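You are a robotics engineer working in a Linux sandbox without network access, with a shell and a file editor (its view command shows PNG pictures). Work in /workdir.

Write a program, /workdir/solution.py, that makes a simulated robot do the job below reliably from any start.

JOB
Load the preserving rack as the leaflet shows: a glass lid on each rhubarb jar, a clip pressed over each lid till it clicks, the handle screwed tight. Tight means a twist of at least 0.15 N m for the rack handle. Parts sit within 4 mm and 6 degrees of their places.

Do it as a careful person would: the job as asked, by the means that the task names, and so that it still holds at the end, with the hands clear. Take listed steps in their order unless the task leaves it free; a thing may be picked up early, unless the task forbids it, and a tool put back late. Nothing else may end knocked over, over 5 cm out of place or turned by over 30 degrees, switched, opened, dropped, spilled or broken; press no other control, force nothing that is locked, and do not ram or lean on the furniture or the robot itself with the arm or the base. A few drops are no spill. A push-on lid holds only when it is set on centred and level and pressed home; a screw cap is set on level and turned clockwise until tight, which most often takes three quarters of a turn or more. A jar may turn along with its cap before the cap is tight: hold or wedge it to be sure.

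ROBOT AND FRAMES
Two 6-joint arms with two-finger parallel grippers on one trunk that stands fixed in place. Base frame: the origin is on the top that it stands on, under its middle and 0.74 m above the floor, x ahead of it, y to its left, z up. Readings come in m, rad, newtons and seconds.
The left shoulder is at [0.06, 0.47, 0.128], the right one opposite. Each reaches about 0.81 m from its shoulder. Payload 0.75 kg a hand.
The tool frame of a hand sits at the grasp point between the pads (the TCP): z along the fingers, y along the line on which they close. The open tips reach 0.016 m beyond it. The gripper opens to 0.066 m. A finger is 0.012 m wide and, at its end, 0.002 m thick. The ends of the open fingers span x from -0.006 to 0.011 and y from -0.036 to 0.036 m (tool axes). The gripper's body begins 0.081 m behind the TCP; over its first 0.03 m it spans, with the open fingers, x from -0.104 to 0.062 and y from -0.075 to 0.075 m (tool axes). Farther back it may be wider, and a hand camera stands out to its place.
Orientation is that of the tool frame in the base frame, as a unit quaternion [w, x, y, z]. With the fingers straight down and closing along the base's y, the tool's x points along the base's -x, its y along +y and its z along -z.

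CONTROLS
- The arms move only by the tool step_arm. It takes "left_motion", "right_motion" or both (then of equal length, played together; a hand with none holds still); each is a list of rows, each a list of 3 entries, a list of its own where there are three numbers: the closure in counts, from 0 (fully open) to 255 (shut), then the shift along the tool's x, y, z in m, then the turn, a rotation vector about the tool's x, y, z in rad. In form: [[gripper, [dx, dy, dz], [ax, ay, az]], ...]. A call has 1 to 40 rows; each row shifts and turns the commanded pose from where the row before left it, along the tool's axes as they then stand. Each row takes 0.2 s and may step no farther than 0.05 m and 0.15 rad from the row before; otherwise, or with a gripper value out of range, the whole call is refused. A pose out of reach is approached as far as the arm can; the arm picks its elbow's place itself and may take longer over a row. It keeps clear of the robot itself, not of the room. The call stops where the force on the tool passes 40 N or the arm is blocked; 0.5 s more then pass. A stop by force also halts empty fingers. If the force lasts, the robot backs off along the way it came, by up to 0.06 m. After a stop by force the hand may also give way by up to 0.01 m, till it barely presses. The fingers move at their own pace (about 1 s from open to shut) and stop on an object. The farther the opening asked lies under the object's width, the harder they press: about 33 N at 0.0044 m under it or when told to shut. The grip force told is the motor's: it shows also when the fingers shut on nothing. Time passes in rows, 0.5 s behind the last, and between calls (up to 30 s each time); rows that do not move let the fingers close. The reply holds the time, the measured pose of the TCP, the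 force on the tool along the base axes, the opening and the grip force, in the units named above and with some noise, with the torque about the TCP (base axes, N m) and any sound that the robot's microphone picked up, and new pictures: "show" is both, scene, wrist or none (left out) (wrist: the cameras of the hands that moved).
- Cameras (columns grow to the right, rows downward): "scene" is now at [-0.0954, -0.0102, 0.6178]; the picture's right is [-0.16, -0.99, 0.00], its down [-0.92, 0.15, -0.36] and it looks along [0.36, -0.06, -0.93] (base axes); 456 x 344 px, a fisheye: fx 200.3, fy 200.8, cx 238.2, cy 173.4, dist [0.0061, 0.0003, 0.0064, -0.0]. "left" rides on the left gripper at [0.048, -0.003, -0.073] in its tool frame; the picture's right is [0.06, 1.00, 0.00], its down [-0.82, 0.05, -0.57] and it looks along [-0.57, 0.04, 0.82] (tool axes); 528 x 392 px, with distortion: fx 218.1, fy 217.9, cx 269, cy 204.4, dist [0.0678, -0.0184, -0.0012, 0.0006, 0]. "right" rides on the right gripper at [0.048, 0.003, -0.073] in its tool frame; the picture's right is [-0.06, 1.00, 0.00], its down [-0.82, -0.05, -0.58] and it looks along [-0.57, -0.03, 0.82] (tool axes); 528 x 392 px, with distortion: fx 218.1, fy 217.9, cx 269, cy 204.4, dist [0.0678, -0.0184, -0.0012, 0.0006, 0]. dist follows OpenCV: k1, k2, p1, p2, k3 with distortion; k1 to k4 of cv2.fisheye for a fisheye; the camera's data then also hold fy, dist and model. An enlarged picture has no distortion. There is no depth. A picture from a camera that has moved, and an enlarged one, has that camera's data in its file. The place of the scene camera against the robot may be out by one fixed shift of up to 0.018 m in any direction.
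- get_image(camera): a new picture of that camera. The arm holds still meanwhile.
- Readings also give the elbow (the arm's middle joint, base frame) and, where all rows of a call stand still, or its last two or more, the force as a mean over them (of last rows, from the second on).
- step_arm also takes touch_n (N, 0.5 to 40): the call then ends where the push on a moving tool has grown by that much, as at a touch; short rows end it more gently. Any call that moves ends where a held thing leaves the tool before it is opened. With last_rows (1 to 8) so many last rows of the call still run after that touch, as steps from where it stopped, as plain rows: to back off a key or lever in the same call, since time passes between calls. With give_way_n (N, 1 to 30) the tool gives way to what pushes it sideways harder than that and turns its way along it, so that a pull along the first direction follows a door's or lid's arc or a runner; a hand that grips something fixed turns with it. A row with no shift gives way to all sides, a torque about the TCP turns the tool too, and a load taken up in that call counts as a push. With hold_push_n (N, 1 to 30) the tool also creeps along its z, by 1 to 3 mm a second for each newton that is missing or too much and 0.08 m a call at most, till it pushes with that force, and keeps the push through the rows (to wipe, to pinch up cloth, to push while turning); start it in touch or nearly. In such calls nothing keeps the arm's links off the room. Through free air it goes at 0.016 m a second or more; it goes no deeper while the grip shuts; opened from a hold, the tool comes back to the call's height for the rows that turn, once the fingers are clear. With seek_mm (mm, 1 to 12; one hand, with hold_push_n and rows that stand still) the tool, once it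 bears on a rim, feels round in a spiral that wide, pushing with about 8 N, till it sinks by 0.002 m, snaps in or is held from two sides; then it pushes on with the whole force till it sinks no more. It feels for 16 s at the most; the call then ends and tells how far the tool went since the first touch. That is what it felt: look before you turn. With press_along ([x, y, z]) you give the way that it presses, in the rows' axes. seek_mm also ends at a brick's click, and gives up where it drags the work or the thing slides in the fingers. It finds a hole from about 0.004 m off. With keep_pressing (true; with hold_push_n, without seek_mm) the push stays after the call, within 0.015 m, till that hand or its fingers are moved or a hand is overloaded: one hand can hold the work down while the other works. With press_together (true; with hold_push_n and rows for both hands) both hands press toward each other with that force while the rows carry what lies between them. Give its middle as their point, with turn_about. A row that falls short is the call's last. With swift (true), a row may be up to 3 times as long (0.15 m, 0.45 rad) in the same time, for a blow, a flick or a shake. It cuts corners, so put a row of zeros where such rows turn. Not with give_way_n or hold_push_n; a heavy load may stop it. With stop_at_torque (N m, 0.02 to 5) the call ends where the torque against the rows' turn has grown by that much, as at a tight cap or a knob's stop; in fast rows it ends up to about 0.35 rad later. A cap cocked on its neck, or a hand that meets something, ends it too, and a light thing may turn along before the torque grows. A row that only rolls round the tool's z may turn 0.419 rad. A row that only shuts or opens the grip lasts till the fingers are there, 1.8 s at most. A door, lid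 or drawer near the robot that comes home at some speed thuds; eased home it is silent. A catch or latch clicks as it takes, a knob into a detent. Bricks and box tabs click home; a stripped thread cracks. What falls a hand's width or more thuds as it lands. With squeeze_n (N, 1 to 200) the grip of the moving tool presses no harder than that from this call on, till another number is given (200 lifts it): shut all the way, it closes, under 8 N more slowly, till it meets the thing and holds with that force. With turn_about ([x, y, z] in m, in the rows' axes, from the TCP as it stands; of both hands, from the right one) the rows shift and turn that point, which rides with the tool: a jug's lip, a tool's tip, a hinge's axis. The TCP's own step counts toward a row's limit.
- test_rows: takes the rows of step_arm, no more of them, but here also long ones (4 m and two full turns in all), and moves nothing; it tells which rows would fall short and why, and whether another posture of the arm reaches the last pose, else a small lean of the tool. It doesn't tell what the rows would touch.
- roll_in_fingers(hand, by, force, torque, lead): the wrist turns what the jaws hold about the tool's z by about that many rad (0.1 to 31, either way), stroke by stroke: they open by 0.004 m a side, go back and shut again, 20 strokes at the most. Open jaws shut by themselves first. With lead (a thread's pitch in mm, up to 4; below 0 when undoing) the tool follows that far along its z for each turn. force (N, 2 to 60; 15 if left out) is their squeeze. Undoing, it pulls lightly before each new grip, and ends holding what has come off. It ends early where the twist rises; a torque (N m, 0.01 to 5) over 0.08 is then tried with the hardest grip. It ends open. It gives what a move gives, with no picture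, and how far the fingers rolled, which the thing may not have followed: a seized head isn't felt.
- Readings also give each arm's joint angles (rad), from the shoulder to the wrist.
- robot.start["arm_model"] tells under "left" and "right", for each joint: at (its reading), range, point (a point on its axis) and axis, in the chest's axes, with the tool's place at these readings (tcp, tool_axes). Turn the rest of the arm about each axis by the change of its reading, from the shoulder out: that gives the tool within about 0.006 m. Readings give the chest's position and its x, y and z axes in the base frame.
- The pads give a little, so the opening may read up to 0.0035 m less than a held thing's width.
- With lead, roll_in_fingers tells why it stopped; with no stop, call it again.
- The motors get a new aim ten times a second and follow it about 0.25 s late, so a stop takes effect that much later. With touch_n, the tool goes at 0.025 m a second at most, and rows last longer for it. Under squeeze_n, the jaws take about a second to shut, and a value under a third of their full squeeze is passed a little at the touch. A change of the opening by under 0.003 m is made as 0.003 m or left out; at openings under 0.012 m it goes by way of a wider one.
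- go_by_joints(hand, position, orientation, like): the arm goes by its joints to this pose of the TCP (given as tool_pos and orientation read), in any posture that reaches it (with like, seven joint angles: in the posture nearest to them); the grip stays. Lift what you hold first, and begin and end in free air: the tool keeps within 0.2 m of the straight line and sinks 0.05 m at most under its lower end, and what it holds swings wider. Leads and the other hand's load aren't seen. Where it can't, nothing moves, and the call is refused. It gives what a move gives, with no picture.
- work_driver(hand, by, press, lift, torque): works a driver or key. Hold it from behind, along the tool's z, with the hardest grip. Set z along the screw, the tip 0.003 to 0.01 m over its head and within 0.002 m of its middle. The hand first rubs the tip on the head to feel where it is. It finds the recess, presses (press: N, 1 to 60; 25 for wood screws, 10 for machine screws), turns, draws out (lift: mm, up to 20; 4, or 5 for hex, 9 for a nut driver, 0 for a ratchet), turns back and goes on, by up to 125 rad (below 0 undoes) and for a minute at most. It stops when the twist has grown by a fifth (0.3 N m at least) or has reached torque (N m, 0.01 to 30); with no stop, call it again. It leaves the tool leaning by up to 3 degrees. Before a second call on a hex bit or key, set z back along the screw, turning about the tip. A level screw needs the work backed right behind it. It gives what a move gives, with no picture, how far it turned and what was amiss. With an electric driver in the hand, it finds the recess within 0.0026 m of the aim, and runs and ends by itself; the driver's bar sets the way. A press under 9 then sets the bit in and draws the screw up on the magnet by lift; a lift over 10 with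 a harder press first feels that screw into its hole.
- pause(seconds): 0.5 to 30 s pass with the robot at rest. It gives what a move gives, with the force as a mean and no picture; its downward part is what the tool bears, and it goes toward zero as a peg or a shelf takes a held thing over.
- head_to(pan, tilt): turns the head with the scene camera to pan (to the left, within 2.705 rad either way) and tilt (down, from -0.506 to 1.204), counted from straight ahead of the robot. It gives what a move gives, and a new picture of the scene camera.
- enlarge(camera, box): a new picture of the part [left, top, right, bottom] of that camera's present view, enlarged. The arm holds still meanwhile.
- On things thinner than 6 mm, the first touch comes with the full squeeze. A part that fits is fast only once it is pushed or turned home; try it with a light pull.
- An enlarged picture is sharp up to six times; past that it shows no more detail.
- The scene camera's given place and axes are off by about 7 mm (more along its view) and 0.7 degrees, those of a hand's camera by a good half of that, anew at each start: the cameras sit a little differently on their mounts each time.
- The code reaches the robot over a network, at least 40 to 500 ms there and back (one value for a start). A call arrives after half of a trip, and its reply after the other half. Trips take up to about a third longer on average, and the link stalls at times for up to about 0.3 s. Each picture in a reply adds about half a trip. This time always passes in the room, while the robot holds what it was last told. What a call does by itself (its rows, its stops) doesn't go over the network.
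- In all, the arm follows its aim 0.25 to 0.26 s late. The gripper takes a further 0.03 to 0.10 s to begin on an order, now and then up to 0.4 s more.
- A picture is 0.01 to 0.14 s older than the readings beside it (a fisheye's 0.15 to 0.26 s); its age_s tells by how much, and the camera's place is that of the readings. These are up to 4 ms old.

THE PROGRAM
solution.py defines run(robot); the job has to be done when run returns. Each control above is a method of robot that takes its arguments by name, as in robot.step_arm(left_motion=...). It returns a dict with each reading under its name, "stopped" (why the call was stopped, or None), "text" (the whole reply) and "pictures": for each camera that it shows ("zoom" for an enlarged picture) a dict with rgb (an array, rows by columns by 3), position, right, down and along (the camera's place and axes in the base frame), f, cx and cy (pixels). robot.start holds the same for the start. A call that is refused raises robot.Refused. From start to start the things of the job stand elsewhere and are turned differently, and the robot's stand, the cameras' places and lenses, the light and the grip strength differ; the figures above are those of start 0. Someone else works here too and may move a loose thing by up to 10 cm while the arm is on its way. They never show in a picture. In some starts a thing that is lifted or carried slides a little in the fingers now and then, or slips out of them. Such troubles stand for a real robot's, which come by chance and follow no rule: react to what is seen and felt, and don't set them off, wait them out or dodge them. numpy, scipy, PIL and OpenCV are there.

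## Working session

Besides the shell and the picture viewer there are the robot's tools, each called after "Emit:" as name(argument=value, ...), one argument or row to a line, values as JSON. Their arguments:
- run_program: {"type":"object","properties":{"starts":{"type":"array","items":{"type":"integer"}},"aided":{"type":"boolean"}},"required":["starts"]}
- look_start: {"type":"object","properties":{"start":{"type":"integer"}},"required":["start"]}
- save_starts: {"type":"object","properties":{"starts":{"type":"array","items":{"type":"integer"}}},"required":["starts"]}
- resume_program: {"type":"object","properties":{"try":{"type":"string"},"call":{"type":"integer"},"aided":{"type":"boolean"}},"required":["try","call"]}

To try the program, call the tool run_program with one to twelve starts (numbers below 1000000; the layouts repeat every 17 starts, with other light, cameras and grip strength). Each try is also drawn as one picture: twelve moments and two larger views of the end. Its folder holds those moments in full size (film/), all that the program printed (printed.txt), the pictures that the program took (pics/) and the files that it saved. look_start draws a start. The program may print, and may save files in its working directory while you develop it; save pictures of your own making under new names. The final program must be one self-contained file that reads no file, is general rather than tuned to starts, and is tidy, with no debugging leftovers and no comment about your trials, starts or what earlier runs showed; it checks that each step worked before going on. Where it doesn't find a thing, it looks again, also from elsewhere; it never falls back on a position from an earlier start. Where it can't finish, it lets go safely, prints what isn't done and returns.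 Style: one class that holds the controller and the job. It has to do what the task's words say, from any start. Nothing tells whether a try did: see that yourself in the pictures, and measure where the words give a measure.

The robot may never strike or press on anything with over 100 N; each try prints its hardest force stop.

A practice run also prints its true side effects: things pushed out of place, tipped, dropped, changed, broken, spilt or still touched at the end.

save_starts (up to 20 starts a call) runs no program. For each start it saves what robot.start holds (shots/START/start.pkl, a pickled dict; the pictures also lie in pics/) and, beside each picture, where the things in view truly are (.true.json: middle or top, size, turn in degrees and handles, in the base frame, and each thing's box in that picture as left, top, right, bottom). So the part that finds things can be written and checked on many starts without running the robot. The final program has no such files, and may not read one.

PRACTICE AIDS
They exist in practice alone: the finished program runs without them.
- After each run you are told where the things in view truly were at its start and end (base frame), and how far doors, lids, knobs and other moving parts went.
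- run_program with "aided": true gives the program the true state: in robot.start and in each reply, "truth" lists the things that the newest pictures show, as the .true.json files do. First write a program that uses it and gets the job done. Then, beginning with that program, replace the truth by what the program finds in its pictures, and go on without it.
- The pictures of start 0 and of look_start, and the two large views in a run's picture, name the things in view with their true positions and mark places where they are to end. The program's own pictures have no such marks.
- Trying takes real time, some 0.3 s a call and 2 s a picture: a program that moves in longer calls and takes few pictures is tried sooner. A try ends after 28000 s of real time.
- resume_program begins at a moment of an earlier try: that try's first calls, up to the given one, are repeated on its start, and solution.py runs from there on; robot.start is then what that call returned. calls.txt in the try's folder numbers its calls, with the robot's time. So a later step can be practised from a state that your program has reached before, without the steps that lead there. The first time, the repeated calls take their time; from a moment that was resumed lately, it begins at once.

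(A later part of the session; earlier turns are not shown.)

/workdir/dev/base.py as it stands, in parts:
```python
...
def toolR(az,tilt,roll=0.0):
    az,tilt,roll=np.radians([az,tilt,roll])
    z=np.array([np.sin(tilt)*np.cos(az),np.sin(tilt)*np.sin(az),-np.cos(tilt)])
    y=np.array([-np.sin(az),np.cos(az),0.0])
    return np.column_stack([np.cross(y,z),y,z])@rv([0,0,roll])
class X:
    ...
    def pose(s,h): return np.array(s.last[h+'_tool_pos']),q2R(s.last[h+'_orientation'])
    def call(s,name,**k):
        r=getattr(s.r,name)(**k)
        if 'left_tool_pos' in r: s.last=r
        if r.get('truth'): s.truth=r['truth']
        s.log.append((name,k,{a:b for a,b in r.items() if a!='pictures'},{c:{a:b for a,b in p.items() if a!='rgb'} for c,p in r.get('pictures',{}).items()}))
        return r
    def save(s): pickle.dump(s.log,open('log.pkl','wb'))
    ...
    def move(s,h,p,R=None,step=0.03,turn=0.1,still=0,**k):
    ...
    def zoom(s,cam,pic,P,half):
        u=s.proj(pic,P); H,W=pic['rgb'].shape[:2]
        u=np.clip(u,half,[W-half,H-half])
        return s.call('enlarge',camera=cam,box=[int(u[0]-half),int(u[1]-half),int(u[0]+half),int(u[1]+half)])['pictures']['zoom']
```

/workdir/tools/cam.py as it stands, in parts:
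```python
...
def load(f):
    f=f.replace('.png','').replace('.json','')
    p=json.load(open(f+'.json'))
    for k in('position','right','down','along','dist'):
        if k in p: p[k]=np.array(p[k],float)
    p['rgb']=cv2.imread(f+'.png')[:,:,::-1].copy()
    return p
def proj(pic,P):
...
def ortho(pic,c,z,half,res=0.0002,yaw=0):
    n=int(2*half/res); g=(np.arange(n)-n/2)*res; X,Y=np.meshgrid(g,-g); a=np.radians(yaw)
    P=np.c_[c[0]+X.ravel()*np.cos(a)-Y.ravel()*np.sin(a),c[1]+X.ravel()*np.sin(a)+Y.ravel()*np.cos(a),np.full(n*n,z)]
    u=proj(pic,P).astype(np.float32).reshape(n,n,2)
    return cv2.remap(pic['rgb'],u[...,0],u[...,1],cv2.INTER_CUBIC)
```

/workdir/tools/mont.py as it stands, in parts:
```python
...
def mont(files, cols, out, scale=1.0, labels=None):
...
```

View /workdir/view/a.png

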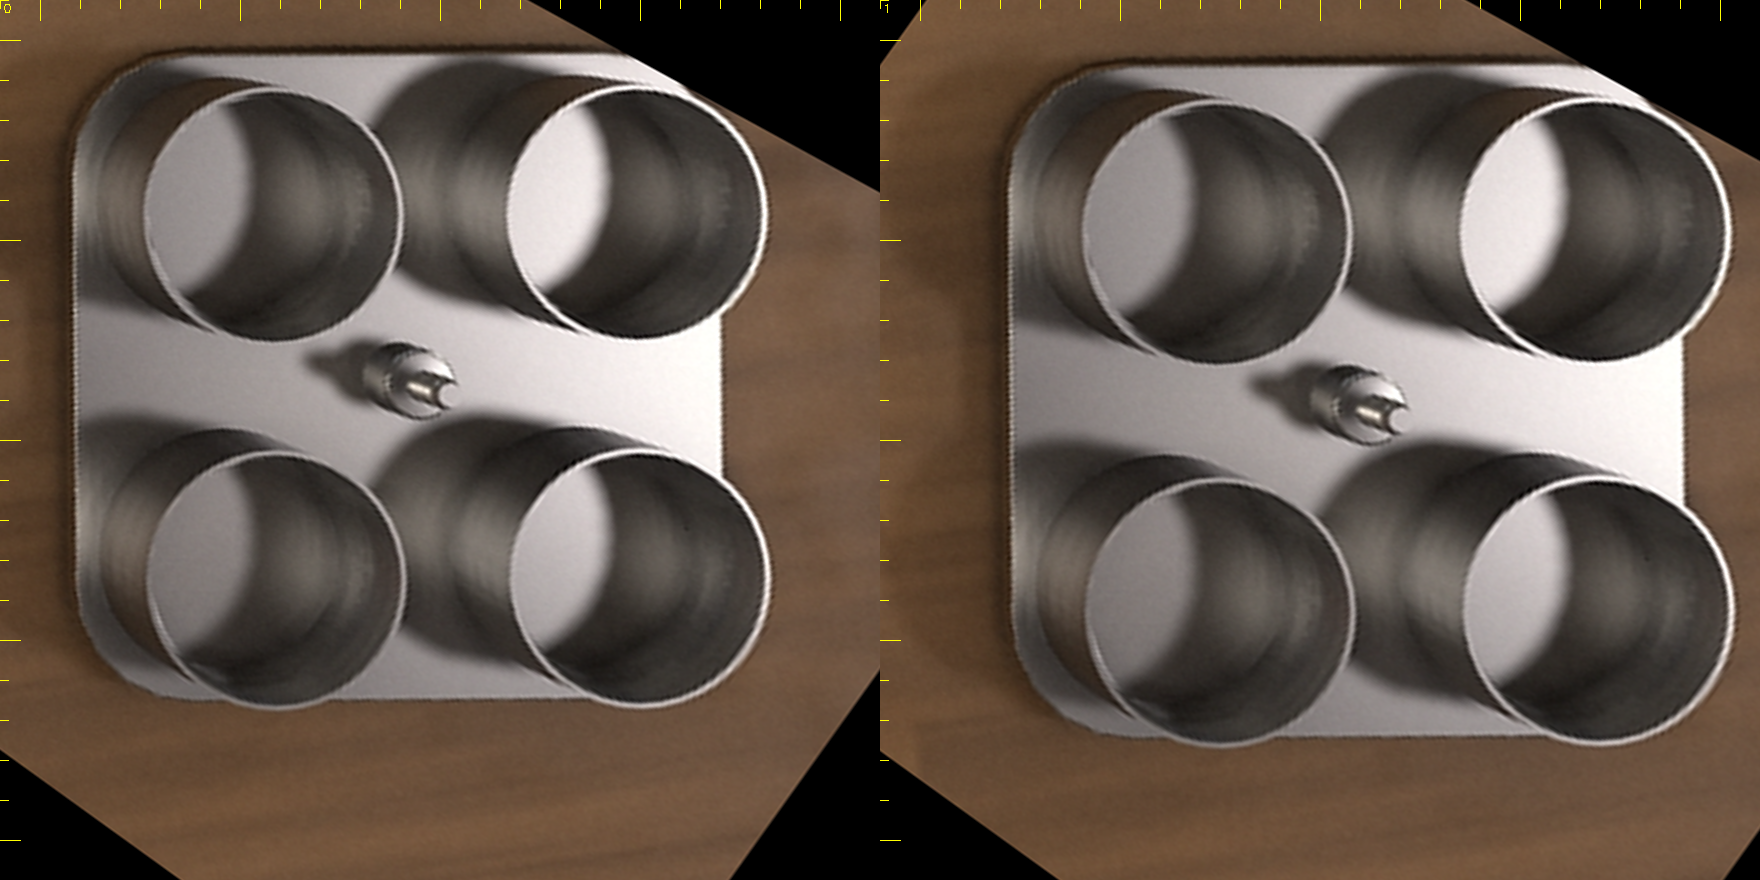

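```bash
cd /workdir; python3 - <<'E'
import sys; sys.path.insert(0,'tools')
from cam import *; from mont import mont
ims=[]
for s in (0,19,20,24,27,21):
    p=load(f'shots/{s}/pics/000_scene')
    o=ortho(p,[0.2,0.05],0.0,0.75,0.0025,-90)[:,:,::-1].copy()
    for x in np.arange(-0.5,0.91,0.1):
        for y in np.arange(-0.7,0.8,0.1):
            cv2.circle(o,(int(300-(y-0.05)/0.0025),int(300-(x-0.2)/0.0025)),3 if abs(x)<.01 and abs(y)<.01 else 1,(255,255,0),-1)
    ims.append(o)
mont(ims,3,'view/a.png')
E
```

```text
(no output)
```

View /workdir/view/a.png

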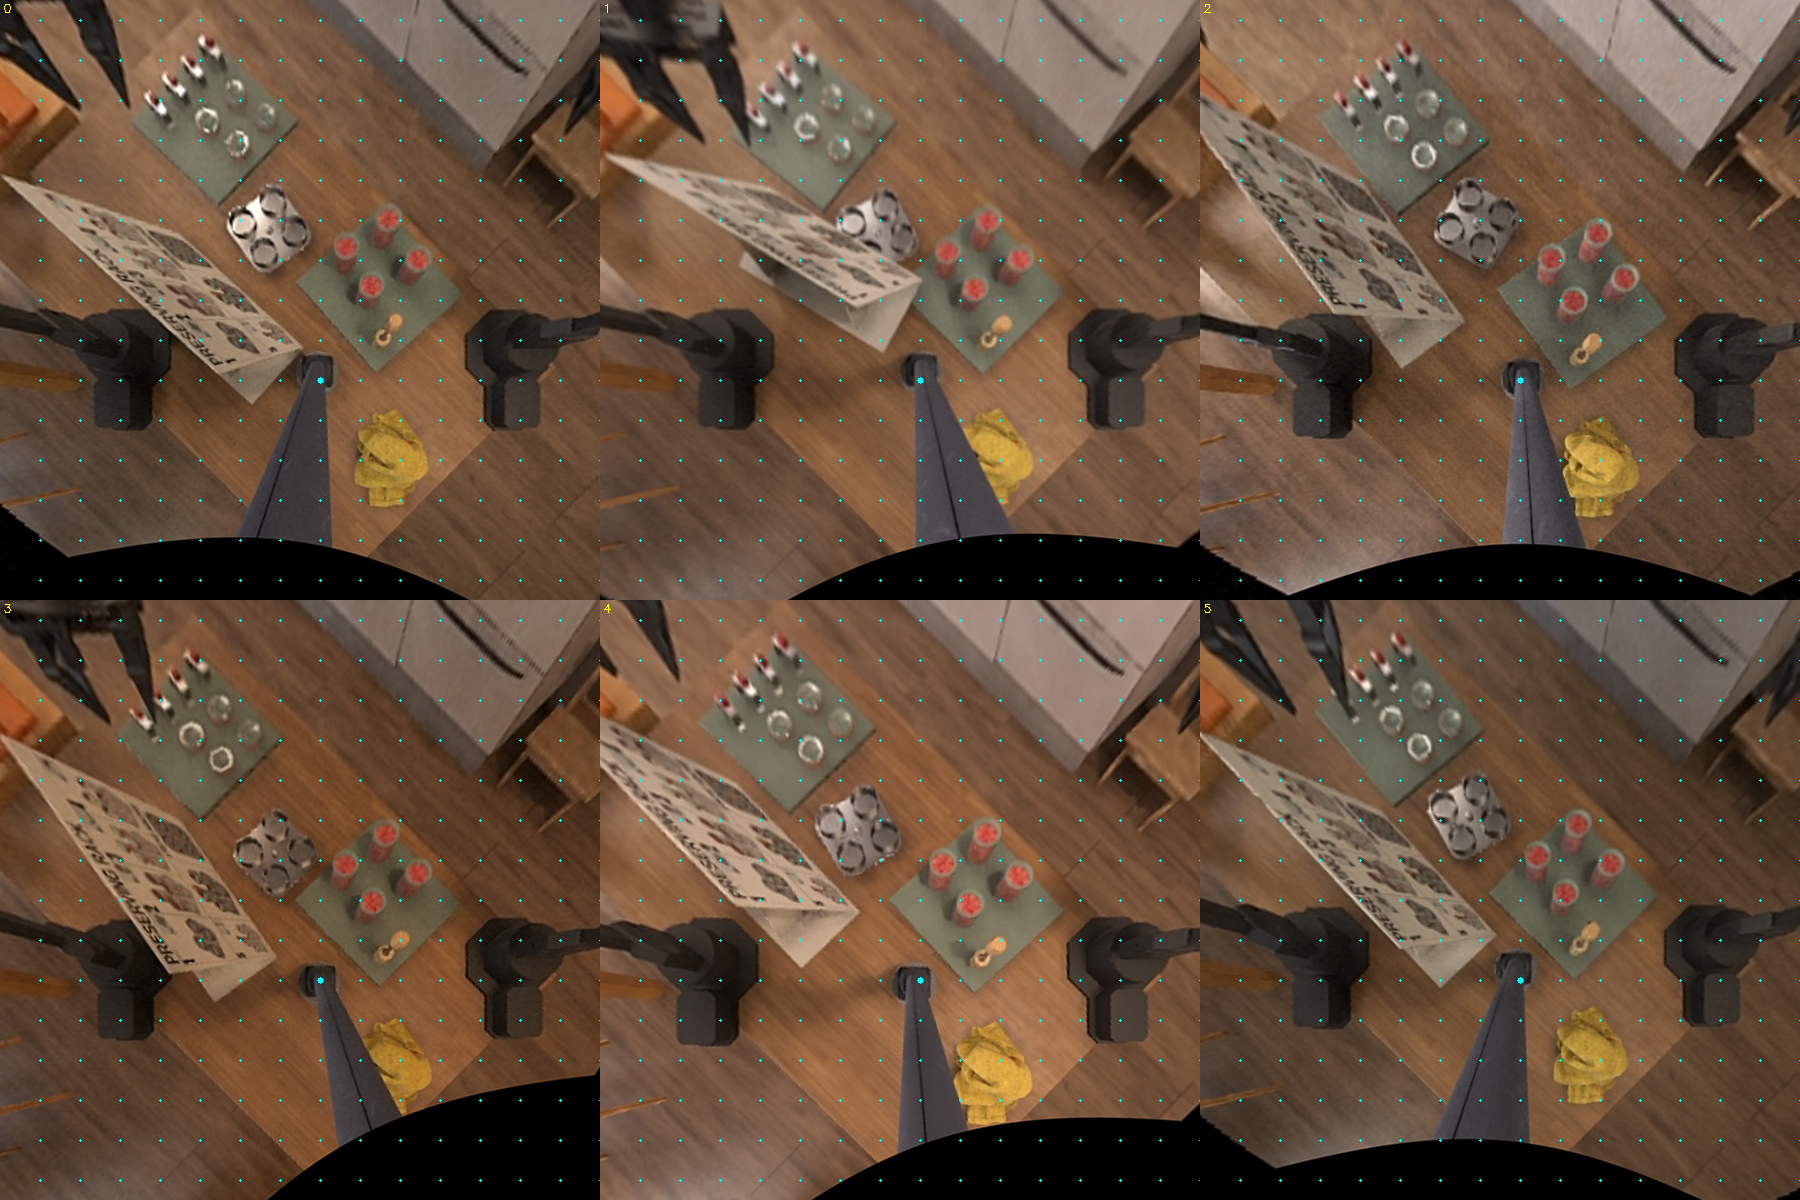

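```bash
cd /workdir; cat > tools/fit.py <<'E'
import numpy as np, cv2
from scipy.spatial.transform import Rotation as Rot
from cam import *
np.set_printoptions(precision=2, suppress=True, linewidth=200)
def rv(v): return Rot.from_rotvec(v).as_matrix()
def vr(R): return Rot.from_matrix(R).as_rotvec()
def circle(c,r,n=48):
    a=np.arange(n)*2*np.pi/n
    return np.array(c)+r*np.c_[np.cos(a),np.sin(a),0*a], np.c_[-np.sin(a),np.cos(a),0*a]
def line(a,b,n):
    a=np.array(a,float); b=np.array(b,float); t=(np.arange(n)+.5)/n
    return a+t[:,None]*(b-a), np.tile((b-a)/np.linalg.norm(b-a),(n,1))
def cat(L): return np.vstack([l[0] for l in L]),np.vstack([l[1] for l in L])
def track(pics,model,x0,sig,chans,sched=(16,8,4,2,1.5,1),verbose=False):
    """model(x)-> list per pic of (P,T,pol)"""
    x=np.array(x0,float); sig=np.array(sig,float)
    for s in sched:
      for it in range(2):
        A=[];B=[];W=[]
        M=model(x); Ms=[model(x+np.eye(len(x))[j]*sig[j]*1e-3) for j in range(len(x))]
        for k,pic in enumerate(pics):
            P,T,pol=M[k]
            u=proj(pic,P); t=proj(pic,P+T*1e-4)-u; t/=np.linalg.norm(t,axis=1)[:,None]+1e-12; n=np.c_[t[:,1],-t[:,0]]
            J=np.stack([((proj(pic,Ms[j][k][0])-u)*n).sum(1)/1e-3 for j in range(len(x))],1)
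            L=int(2.5*s+2); o=np.arange(-L-1,L+2)
            img=cv2.GaussianBlur(chans[k],(0,0),0.7)
            prof=0
            for dt in(-2,0,2):
                q=(u[:,None]+o[None,:,None]*n[:,None]+dt*t[:,None]).astype(np.float32)
                prof=prof+cv2.remap(img,q[...,0],q[...,1],cv2.INTER_LINEAR,borderMode=cv2.BORDER_REPLICATE)/3
            if prof.ndim==2: prof=prof[...,None]
            g=(prof[:,2:]-prof[:,:-2])/2
            g=np.where(pol[:,None]==0,np.linalg.norm(g,axis=2),g[...,0]*pol[:,None])
            o=o[1:-1]
            pk=np.zeros_like(g,bool); pk[:,1:-1]=(g[:,1:-1]>g[:,:-2])&(g[:,1:-1]>=g[:,2:])&(g[:,1:-1]>0)
            sc=np.where(pk,g/(np.abs(g)+0.03),0)**2*np.exp(-0.5*(o/s)**2)
            i=np.clip(sc.argmax(1),1,len(o)-2); r=np.arange(len(u))
            a,b,c=g[r,i-1],g[r,i],g[r,i+1]; d=o[i]+np.clip(0.5*(a-c)/(a-2*b+c-1e-9),-.5,.5)
            H,Wd=img.shape[:2]; ok=(u[:,0]>3)&(u[:,0]<Wd-4)&(u[:,1]>3)&(u[:,1]<H-4)
            A.append(J);B.append(d);W.append(sc[r,i]*ok)
        A=np.vstack(A);B=np.concatenate(B);W=np.concatenate(W)
        w=W/s**2
        Hs=A.T@(A*w[:,None])+np.eye(len(x)); dx=np.linalg.solve(Hs,A.T@(w*B)-(x-x0)/sig)
        x=x+dx*sig
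    return x,W.mean(),np.sqrt(np.diag(np.linalg.inv(Hs)))*sig
def draw(pic,P,scale=2,col=(0,255,0),im=None):
    if im is None: im=cv2.resize(pic['rgb'][:,:,::-1],None,fx=scale,fy=scale,interpolation=cv2.INTER_CUBIC)
    for q in proj(pic,P):
        if np.abs(q).max()<5000: cv2.circle(im,tuple(int(z) for z in (q+.5)*scale),1,col,-1)
    return im
def logim(pic): return np.log(pic['rgb'].astype(np.float32)+12)
E
cat > /tmp/t1.py <<'E'
import sys,glob,pickle; sys.path.insert(0,'tools')
from fit import *; from mont import mont
D='runs/009_start31'
c0=np.array([0.368,0.128,0]); yaw=np.radians(59)
def rackpts(ro=0.032,ri=0.0305,zt=0.027,sp=0.045):
    L=[]
    for a in(-1,1):
        for b in(-1,1):
            L+=[circle([a*sp,b*sp,zt],ro),circle([a*sp,b*sp,zt],ri)]
    h=0.083;k=0.055
    L+=[line([-k,h,.003],[k,h,.003],30),line([-k,-h,.003],[k,-h,.003],30),line([h,-k,.003],[h,k,.003],30),line([-h,-k,.003],[-h,k,.003],30)]
    return cat(L)
P0,T0=rackpts()
ims=[]
log=pickle.load(open(D+'/log.pkl','rb'))
F=sorted(glob.glob(D+'/pics/*zoom.png'))[:8]
reads=[log[i-2][2] for i,l in enumerate(log) if l[0]=='enlarge']
for f,rd in zip(F,reads):
    pic=load(f); tcp=np.array(rd['left_tool_pos'])
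    def model(x):
        R=rv(x[3:6])@rv([0,0,yaw]); return [(P0@R.T+c0+x[:3],T0@R.T,np.zeros(len(P0)))]
    best=None
    lg=logim(pic); g=cv2.GaussianBlur(lg,(0,0),1.0); gm=np.sqrt(cv2.Sobel(g,-1,1,0)**2+cv2.Sobel(g,-1,0,1)**2).sum(2); gm=cv2.GaussianBlur(gm/(gm+0.6),(0,0),2.5)
    C=[]
    for dx in np.arange(-.024,.025,.002):
      for dy in np.arange(-.024,.025,.002):
        for dz in(-.01,0,.01):
          for a in(-.07,-.035,0,.035,.07):
            x=np.array([dx,dy,dz,0,0,a]); u=proj(pic,model(x)[0][0][::3]).astype(np.float32)
            C.append((cv2.remap(gm,u[None,:,0],u[None,:,1],cv2.INTER_LINEAR).mean(),x))
    C.sort(key=lambda c:-c[0])
    res=[track([pic],model,c[1],[.02]*3+[.1]*3,[lg],(8,6,4,3,2,1.5,1)) for c in C[:40:5]]
    x,sc,sd=max(res,key=lambda r:r[1])
    E=rv(x[3:6]).T; true=c0+E@(tcp-c0-x[:3]); cam=c0+E@(pic['position']-c0-x[:3])
    print(f[-12:],'score %.2f'%sc,'E deg',np.degrees(vr(E)),'tcp err',(true-tcp)*1e3,'cam err',(cam-pic['position'])*1e3,'sd',sd[:3]*1e3,np.degrees(sd[3:]),rd['left_joint angles'])
    ims.append(draw(pic,model(x)[0][0],1))
mont(ims,4,'view/a.png')
E
time python3 /tmp/t1.py
```

```text
006_zoom.png score 0.43 E deg [ 0.59 -1.47  2.63] tcp err [-1.12 -2.1   0.49] cam err [-4.48 -4.44 -0.07] sd [0.06 0.06 0.15] [0.14 0.14 0.05] [0.838, 0.372, 0.0, 1.223, -0.014, 1.552, -0.031]
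009_zoom.png score 0.35 E deg [ 0.41 -1.76  2.98] tcp err [-0.72 -2.02  0.53] cam err [-4.64 -4.39 -0.32] sd [0.07 0.06 0.13] [0.12 0.13 0.05] [0.84, 0.375, 0.0, 1.368, -0.014, 1.395, -0.031]
012_zoom.png score 0.29 E deg [-0.22 -3.16  2.98] tcp err [-2.69  0.36  1.89] cam err [-8.36 -1.24 -0.22] sd [0.06 0.07 0.15] [0.12 0.15 0.06] [0.838, 0.545, 0.0, 1.204, -0.014, 1.395, -0.033]
016_zoom.png score 0.29 E deg [0.73 0.44 2.98] tcp err [ 1.17 -0.17  1.91] cam err [ 1.55 -3.56  2.33] sd [0.08 0.05 0.15] [0.12 0.14 0.05] [0.836, 0.552, 0.0, 1.194, -0.009, 1.4, 0.656]
019_zoom.png score 0.34 E deg [-0.23 -0.84  2.57] tcp err [-2.88 -0.16  2.53] cam err [-2.4  -1.43  2.16] sd [0.05 0.06 0.09] [0.1  0.09 0.05] [0.834, 0.553, 0.0, 1.192, -0.01, 1.4, 1.536]
023_zoom.png score 0.27 E deg [ 2.91 -2.22  2.36] tcp err [ 0.83 -4.57  5.86] cam err [-3.89 -8.55  7.92] sd [0.06 0.08 0.15] [0.14 0.12 0.05] [0.834, 0.555, 0.0, 1.187, -0.012, 1.401, -0.731]
026_zoom.png score 0.20 E deg [ 1.09 -0.71  3.05] tcp err [-0.48 -1.93  1.67] cam err [-3.74 -5.48  2.02] sd [0.1  0.1  0.22] [0.17 0.17 0.07] [0.826, 0.34, 0.0, 1.552, 0.016, 0.934, -0.052]
029_zoom.png score 0.34 E deg [ 0.45 -1.19  3.01] tcp err [ 0.55 -1.99  0.96] cam err [-2.7  -4.39  0.49] sd [0.06 0.06 0.11] [0.11 0.11 0.05] [0.838, 0.377, 0.0, 1.407, -0.009, 1.358, -0.028]
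real	0m10.718s
user	0m10.605s
sys	0m0.160s
```

View /workdir/view/a.png

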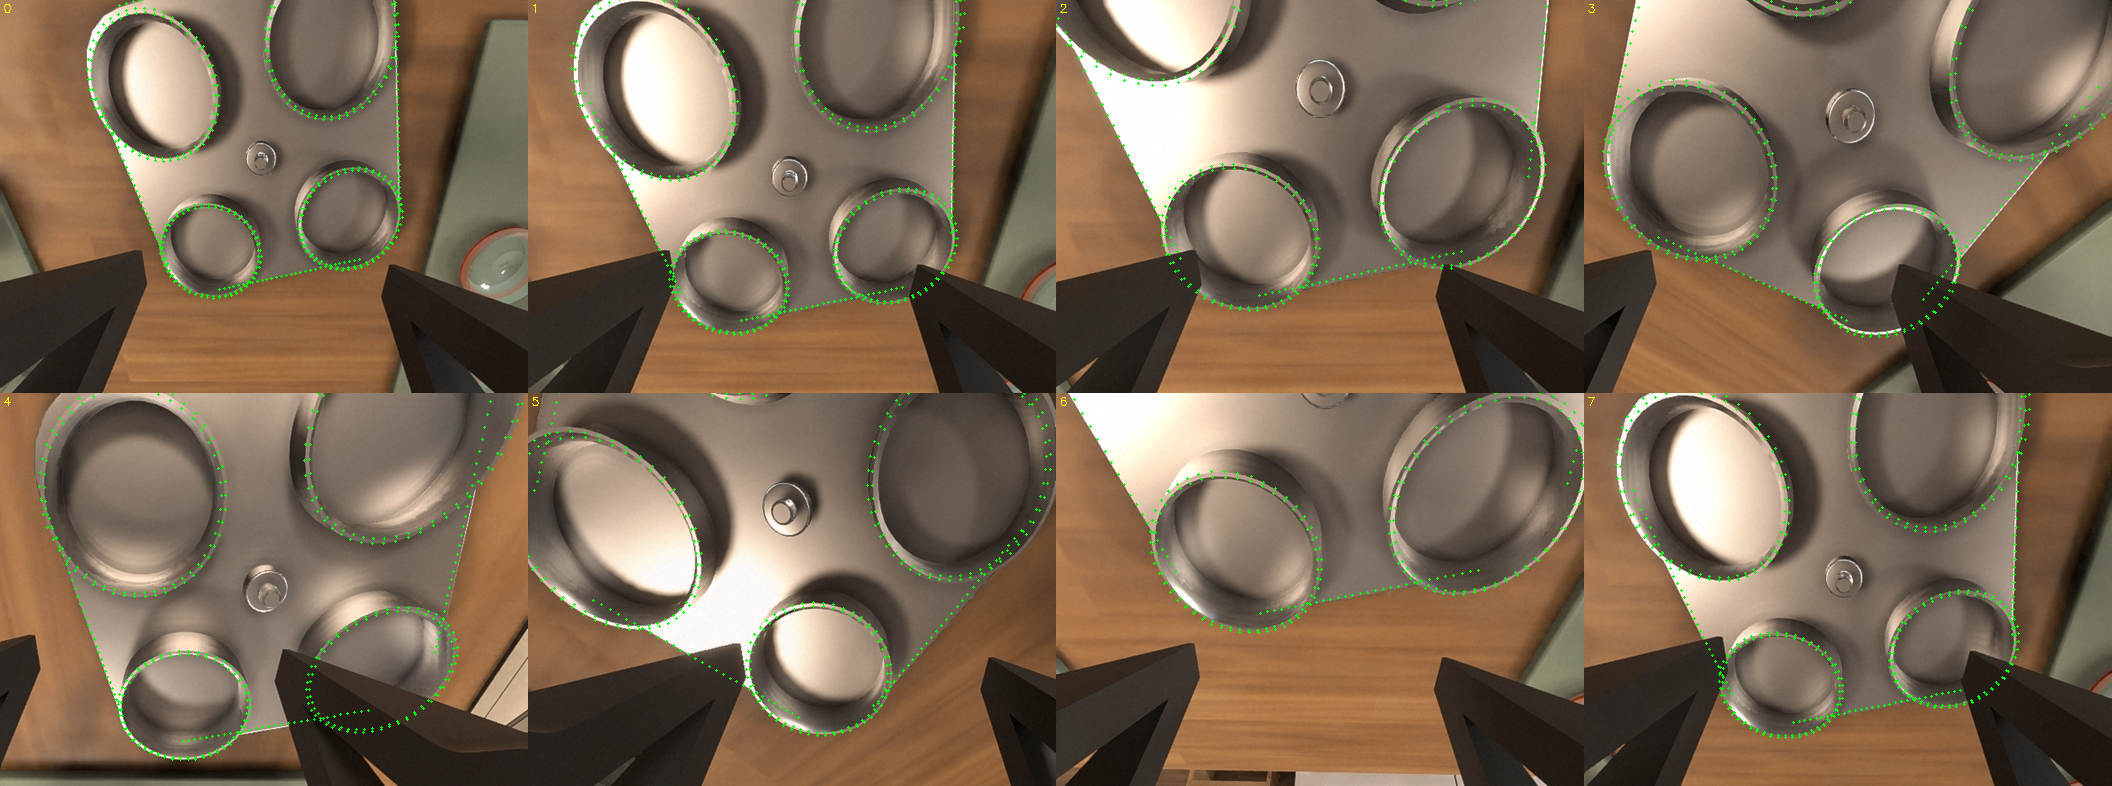

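```bash
cd /workdir; cat > dev/e5.py <<'E'
def run(robot):
    x=X(robot)
    x.move('left',x.cmd['left'][0]*[1,1,0]+[0,0,0.33],toolR(0,10))
    x.move('left',[0.40,0.10,0.32],toolR(-45,10))
    p=np.array([0.39,0.10,0.13]); R=toolR(-48,0)
    x.move('left',p,R)
    for i in range(4):
        r=x.call('pause',seconds=1.0); print('pause',(x.pose('left')[0]-p)*1e3,r['left_ft_force'])
    a=np.radians(-48); ax={'rad':np.array([np.cos(a),np.sin(a),0]),'tan':np.array([-np.sin(a),np.cos(a),0]),'z':np.array([0,0,1.])}
    B=np.array(list(ax.values()))
    import io,contextlib
    for k,d in ax.items():
        print(k)
        for s in [1,2,3,4,5,6,8,10,9,8,7,6,5,4,3,2,0,-2,-4,-3,-2,-1,0]:
            with contextlib.redirect_stdout(io.StringIO()): r=x.move('left',p+d*s*1e-3,R)
            pm,Rm=x.pose('left')
            print(s,(B@(pm-p)*1e3).round(1),np.degrees(B@vr(Rm@R.T)).round(2),(B@r['left_ft_force']).round(1),r['left_joint angles'],r['time_s'])
    x.save()
E
cat dev/base.py dev/e5.py > solution.py
```

```text
(no output)
```

Emit:
run_program(
  starts=[28,4],
)

```text
start 28: the program ran to its end; ended at 66 s after 76 calls; force stops 0; side effects: none; picture: runs/010_start28/film.png
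truly, at the start (base frame, m): preserving rack middle [0.354, 0.132, 0.014], turned 37.0 degrees; rhubarb jar middle [0.17, -0.12, 0.047], turned 52.0 degrees; glass lid middle [0.617, 0.137, 0.018], turned 44.0 degrees; rhubarb jar middle [0.256, -0.067, 0.047], turned 20.0 degrees; glass lid middle [0.676, 0.208, 0.018], turned 44.0 degrees; rhubarb jar middle [0.225, -0.224, 0.047], turned 65.0 degrees; glass lid middle [0.551, 0.206, 0.018], turned 44.0 degrees; rhubarb jar middle [0.315, -0.161, 0.047], turned 32.0 degrees; glass lid middle [0.611, 0.276, 0.018], turned 44.0 degrees; spring clip middle [0.772, 0.257, 0.029], turned 48.0 degrees; spring clip middle [0.729, 0.302, 0.029], turned 39.0 degrees; spring clip middle [0.686, 0.347, 0.029], turned 46.0 degrees; spring clip middle [0.644, 0.392, 0.029], turned 41.0 degrees; rack handle middle [0.064, -0.149, 0.08], turned 40.0 degrees; preserving rack leaflet middle [0.196, 0.294, 0.133], turned 40.0 degrees; lid board middle [0.631, 0.267, 0.005], turned 44.0 degrees
truly, at the end (base frame, m): preserving rack middle [0.354, 0.132, 0.014], turned 37.0 degrees; rhubarb jar middle [0.17, -0.12, 0.047], turned 52.0 degrees; rhubarb jar middle [0.256, -0.067, 0.047], turned 20.0 degrees; rhubarb jar middle [0.225, -0.224, 0.047], turned 65.0 degrees; glass lid middle [0.551, 0.206, 0.018], turned 44.0 degrees; rhubarb jar middle [0.315, -0.161, 0.047], turned 32.0 degrees; glass lid middle [0.611, 0.276, 0.018], turned 44.0 degrees; spring clip middle [0.772, 0.257, 0.029], turned 48.0 degrees; spring clip middle [0.729, 0.302, 0.029], turned 39.0 degrees; spring clip middle [0.686, 0.347, 0.029], turned 46.0 degrees; spring clip middle [0.644, 0.392, 0.029], turned 41.0 degrees; rack handle middle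 [0.064, -0.149, 0.08], turned 40.0 degrees; preserving rack leaflet middle [0.196, 0.294, 0.133], turned 40.0 degrees; lid board middle [0.631, 0.267, 0.005], turned 44.0 degrees; jar board middle [0.199, -0.154, 0.025], turned 40.0 degrees
1.459, 0.016] 48.2
z
1 [ -3.4   1.6 -10.2] [0.67 1.3  0.46] [ 1.6 -1.  -2.3] [0.845, 0.515, 0.0, 1.19, -0.012, 1.459, 0.016] 49.0
2 [ -3.8   1.6 -10. ] [0.63 1.41 0.46] [-2.7 -0.6 -3.4] [0.843, 0.515, 0.0, 1.19, -0.012, 1.461, 0.016] 49.7
3 [ -4.2   1.9 -10. ] [0.73 1.46 0.46] [-4.5 -0.7 -3.9] [0.843, 0.515, 0.0, 1.19, -0.012, 1.464, 0.016] 50.5
4 [-4.6  1.9 -9.7] [0.69 1.56 0.46] [-2.6 -1.1 -3.9] [0.843, 0.515, 0.0, 1.19, -0.012, 1.468, 0.016] 51.3
5 [-4.8  1.7 -8.3] [0.74 1.71 0.46] [-4.9 -0.6 -5.8] [0.843, 0.515, 0.0, 1.185, -0.012, 1.471, 0.016] 52.1
6 [-4.8  1.7 -8. ] [0.74 1.71 0.46] [-5.1 -0.9 -3.9] [0.843, 0.513, 0.0, 1.185, -0.012, 1.473, 0.016] 52.8
8 [-4.9  2.  -6.4] [0.7  1.82 0.46] [-4.3  0.1 -4.3] [0.843, 0.513, 0.0, 1.18, -0.012, 1.48, 0.016] 53.6
10 [-4.8  1.7 -5.2] [0.7  1.82 0.46] [-4.7 -0.3 -5.5] [0.843, 0.513, 0.0, 1.176, -0.012, 1.484, 0.016] 54.4
9 [-4.7  1.8 -4.9] [0.74 1.71 0.46] [-2.6  0.3 -4.2] [0.843, 0.513, 0.0, 1.176, -0.012, 1.484, 0.016] 55.2
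8 [-4.6  1.8 -4.7] [0.74 1.71 0.46] [-0.2 -0.6 -2.1] [0.843, 0.513, 0.0, 1.175, -0.012, 1.484, 0.016] 55.9
7 [-4.7  1.9 -4.5] [0.74 1.71 0.46] [ 2.5 -0.  -0.7] [0.843, 0.513, 0.0, 1.175, -0.012, 1.484, 0.016] 56.7
6 [-4.3  2.  -4.4] [0.69 1.56 0.46] [3.6 0.4 0.1] [0.843, 0.513, 0.0, 1.175, -0.012, 1.482, 0.016] 57.5
5 [-4.   2.  -4.3] [0.63 1.41 0.46] [ 2.6 -0.3 -0.5] [0.843, 0.513, 0.0, 1.175, -0.012, 1.48, 0.016] 58.3
4 [-3.   2.2 -4.5] [0.72 1.2  0.46] [ 9.8 -0.1  2.2] [0.843, 0.513, 0.0, 1.176, -0.012, 1.475, 0.016] 59.1
3 [-3.1  2.1 -4.8] [0.72 1.2  0.46] [10.4 -0.5  2.8] [0.843, 0.511, 0.0, 1.178, -0.012, 1.473, 0.016] 59.8
2 [-3.2  2.  -6.3] [0.66 1.05 0.46] [10.5 -0.4  2.8] [0.843, 0.511, 0.0, 1.183, -0.012, 1.468, 0.016] 60.6
0 [-2.7  1.9 -6.8] [0.66 1.05 0.46] [ 9.2 -0.8  3.1] [0.843, 0.511, 0.0, 1.185, -0.012, 1.463, 0.016] 61.4
-2 [-3.2  2.2 -9. ] [0.66 1.05 0.46] [10.4 -0.4  3.7] [0.843, 0.511, 0.0, 1.192, -0.012, 1.456, 0.016] 62.2
-4 [ -3.    1.9 -10. ] [0.71 0.94 0.46] [ 8.8 -0.5  1.4] [0.843, 0.511, 0.0, 1.196, -0.012, 1.45, 0.016] 62.9
-3 [ -3.1   2.1 -10.7] [0.71 0.94 0.46] [ 1.7 -0.7 -0.4] [0.843, 0.511, 0.0, 1.199, -0.012, 1.449, 0.016] 63.7
-2 [ -3.4   2.1 -10.7] [0.66 1.05 0.46] [-0.7 -0.6 -1.8] [0.843, 0.511, 0.0, 1.199, -0.012, 1.45, 0.016] 64.5
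-1 [ -3.8   2.1 -10.6] [0.77 1.09 0.46] [-0.9 -0.4 -2.3] [0.843, 0.511, 0.0, 1.199, -0.012, 1.452, 0.016] 65.3
0 [ -4.6   2.  -10.7] [0.67 1.3  0.46] [-6.  -0.2 -4.7] [0.843, 0.511, 0.0, 1.197, -0.012, 1.456, 0.014] 66.1

start 4: the program ran to its end; ended at 66 s after 76 calls; force stops 0; side effects: none; picture: runs/010_start4/film.png
truly, at the start (base frame, m): preserving rack middle [0.379, 0.111, 0.014], turned 29.0 degrees; rhubarb jar middle [0.159, -0.11, 0.047], turned 57.0 degrees; glass lid middle [0.594, 0.152, 0.018], turned 39.0 degrees; rhubarb jar middle [0.24, -0.049, 0.047], turned 25.0 degrees; glass lid middle [0.658, 0.218, 0.018], turned 39.0 degrees; rhubarb jar middle [0.223, -0.209, 0.047], turned 70.0 degrees; glass lid middle [0.533, 0.226, 0.018], turned 39.0 degrees; rhubarb jar middle [0.308, -0.138, 0.047], turned 37.0 degrees; glass lid middle [0.598, 0.292, 0.018], turned 39.0 degrees; spring clip middle [0.757, 0.26, 0.029], turned 43.0 degrees; spring clip middle [0.718, 0.308, 0.029], turned 34.0 degrees; spring clip middle [0.678, 0.356, 0.029], turned 41.0 degrees; spring clip middle [0.639, 0.404, 0.029], turned 36.0 degrees; rack handle middle [0.057, -0.148, 0.08], turned 45.0 degrees; preserving rack leaflet middle [0.183, 0.263, 0.133], turned 43.0 degrees; lid board middle [0.617, 0.281, 0.005], turned 39.0 degrees
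truly, at the end (base frame, m): preserving rack middle [0.379, 0.111, 0.014], turned 29.0 degrees; rhubarb jar middle [0.159, -0.11, 0.047], turned 57.0 degrees; glass lid middle [0.594, 0.152, 0.018], turned 39.0 degrees; rhubarb jar middle [0.24, -0.049, 0.047], turned 25.0 degrees; glass lid middle [0.658, 0.218, 0.018], turned 39.0 degrees; rhubarb jar middle [0.223, -0.209, 0.047], turned 70.0 degrees; glass lid middle [0.533, 0.226, 0.018], turned 39.0 degrees; rhubarb jar middle [0.308, -0.138, 0.047], turned 37.0 degrees; glass lid middle [0.598, 0.292, 0.018], turned 39.0 degrees; spring clip middle [0.757, 0.26, 0.029], turned 43.0 degrees; spring clip middle [0.718, 0.308, 0.029], turned 34.0 degrees; spring clip middle [0.678, 0.356, 0.029], turned 41.0 degrees; spring clip middle [0.639, 0.404, 0.029], turned 36.0 degrees; rack handle middle [0.057, -0.148, 0.08], turned 45.0 degrees; preserving rack leaflet middle [0.183, 0.263, 0.133], turned 43.0 degrees; lid board middle [0.617, 0.281, 0.005], turned 39.0 degrees
 -0.6] [0.841, 0.506, 0.0, 1.201, -0.005, 1.45, 0.021] 48.1
z
1 [-4.3  1.9 -8.3] [0.35 0.91 1.08] [-4.7  0.2 -5.1] [0.841, 0.504, 0.0, 1.201, -0.005, 1.45, 0.021] 48.9
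2 [-4.8  1.9 -8. ] [0.3  1.01 1.08] [-7.3 -0.2 -5.6] [0.841, 0.504, 0.0, 1.201, -0.005, 1.454, 0.021] 49.7
3 [-5.2  1.9 -7.7] [0.26 1.12 1.08] [-6.2  0.2 -5. ] [0.841, 0.504, 0.0, 1.201, -0.005, 1.457, 0.021] 50.5
4 [-5.1  1.9 -7.4] [0.26 1.12 1.08] [-7.  -1.1 -4.1] [0.84, 0.504, 0.0, 1.199, -0.005, 1.457, 0.021] 51.3
5 [-4.9  2.  -6.3] [0.26 1.12 1.08] [-6.7 -0.3 -5.1] [0.84, 0.504, 0.0, 1.196, -0.005, 1.461, 0.021] 52.1
6 [-5.2  2.  -5.9] [0.36 1.16 1.08] [-6.6 -0.6 -5.5] [0.84, 0.504, 0.0, 1.194, -0.005, 1.466, 0.021] 52.9
8 [-5.6  1.9 -4.6] [0.31 1.27 1.08] [-4.8  0.6 -6.1] [0.84, 0.504, 0.0, 1.19, -0.005, 1.471, 0.021] 53.7
10 [-5.4  2.3 -2.4] [0.31 1.27 1.08] [-5.9 -0.2 -6.2] [0.84, 0.504, 0.0, 1.183, -0.005, 1.478, 0.021] 54.5
9 [-5.3  2.3 -2. ] [0.21 1.22 1.08] [-3.7 -0.1 -4. ] [0.84, 0.503, 0.0, 1.182, -0.005, 1.478, 0.021] 55.3
8 [-4.6  2.  -1. ] [0.26 1.12 1.08] [-8.4  0.1 -4.9] [0.84, 0.503, 0.0, 1.18, -0.005, 1.478, 0.021] 56.0
7 [-4.5  2.  -0.8] [0.26 1.12 1.08] [ 0.3  0.8 -0.2] [0.84, 0.503, 0.0, 1.18, -0.005, 1.478, 0.021] 56.8
6 [-4.4  2.  -0.8] [0.3  1.01 1.08] [2.5 0.3 1. ] [0.84, 0.503, 0.0, 1.18, -0.005, 1.478, 0.021] 57.6
5 [-4.3  2.3 -2.2] [0.35 0.91 1.08] [11.9 -0.9  3. ] [0.84, 0.503, 0.0, 1.183, -0.005, 1.471, 0.021] 58.4
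4 [-3.9  2.2 -2.4] [0.29 0.76 1.08] [11.6 -0.3  3.4] [0.84, 0.503, 0.0, 1.183, -0.005, 1.47, 0.021] 59.2
3 [-3.3  2.2 -2.4] [0.23 0.61 1.08] [ 9.  -0.2  3.2] [0.84, 0.503, 0.0, 1.185, -0.005, 1.466, 0.021] 60.0
2 [-3.4  2.3 -3.2] [0.23 0.61 1.08] [ 9.7 -0.9  3.3] [0.84, 0.503, 0.0, 1.189, -0.005, 1.463, 0.021] 60.7
0 [-3.5  2.2 -5.1] [0.23 0.61 1.08] [10.7  0.2  3.1] [0.84, 0.503, 0.0, 1.194, -0.005, 1.456, 0.021] 61.5
-2 [-3.7  2.  -6.6] [0.23 0.61 1.08] [10.1 -0.2  3.3] [0.84, 0.503, 0.0, 1.199, -0.005, 1.452, 0.021] 62.3
-4 [-4.2  2.3 -9.4] [0.23 0.61 1.08] [ 8.7 -0.5  4.2] [0.84, 0.503, 0.0, 1.208, -0.005, 1.443, 0.021] 63.1
-3 [-4.2  2.3 -9.4] [0.23 0.61 1.08] [-3.9 -0.3 -2.6] [0.84, 0.503, 0.0, 1.208, -0.005, 1.442, 0.021] 63.9
-2 [-4.2  2.4 -9.3] [0.23 0.61 1.08] [-3.2  0.5 -2.5] [0.84, 0.503, 0.0, 1.208, -0.005, 1.442, 0.021] 64.7
-1 [-4.3  2.4 -9.2] [0.23 0.61 1.08] [-6.6  0.3 -4.2] [0.84, 0.503, 0.0, 1.208, -0.005, 1.443, 0.021] 65.5
0 [-4.8  2.4 -9. ] [0.29 0.76 1.08] [-8.1  0.1 -4.2] [0.84, 0.503, 0.0, 1.208, -0.005, 1.447, 0.021] 66.3
```

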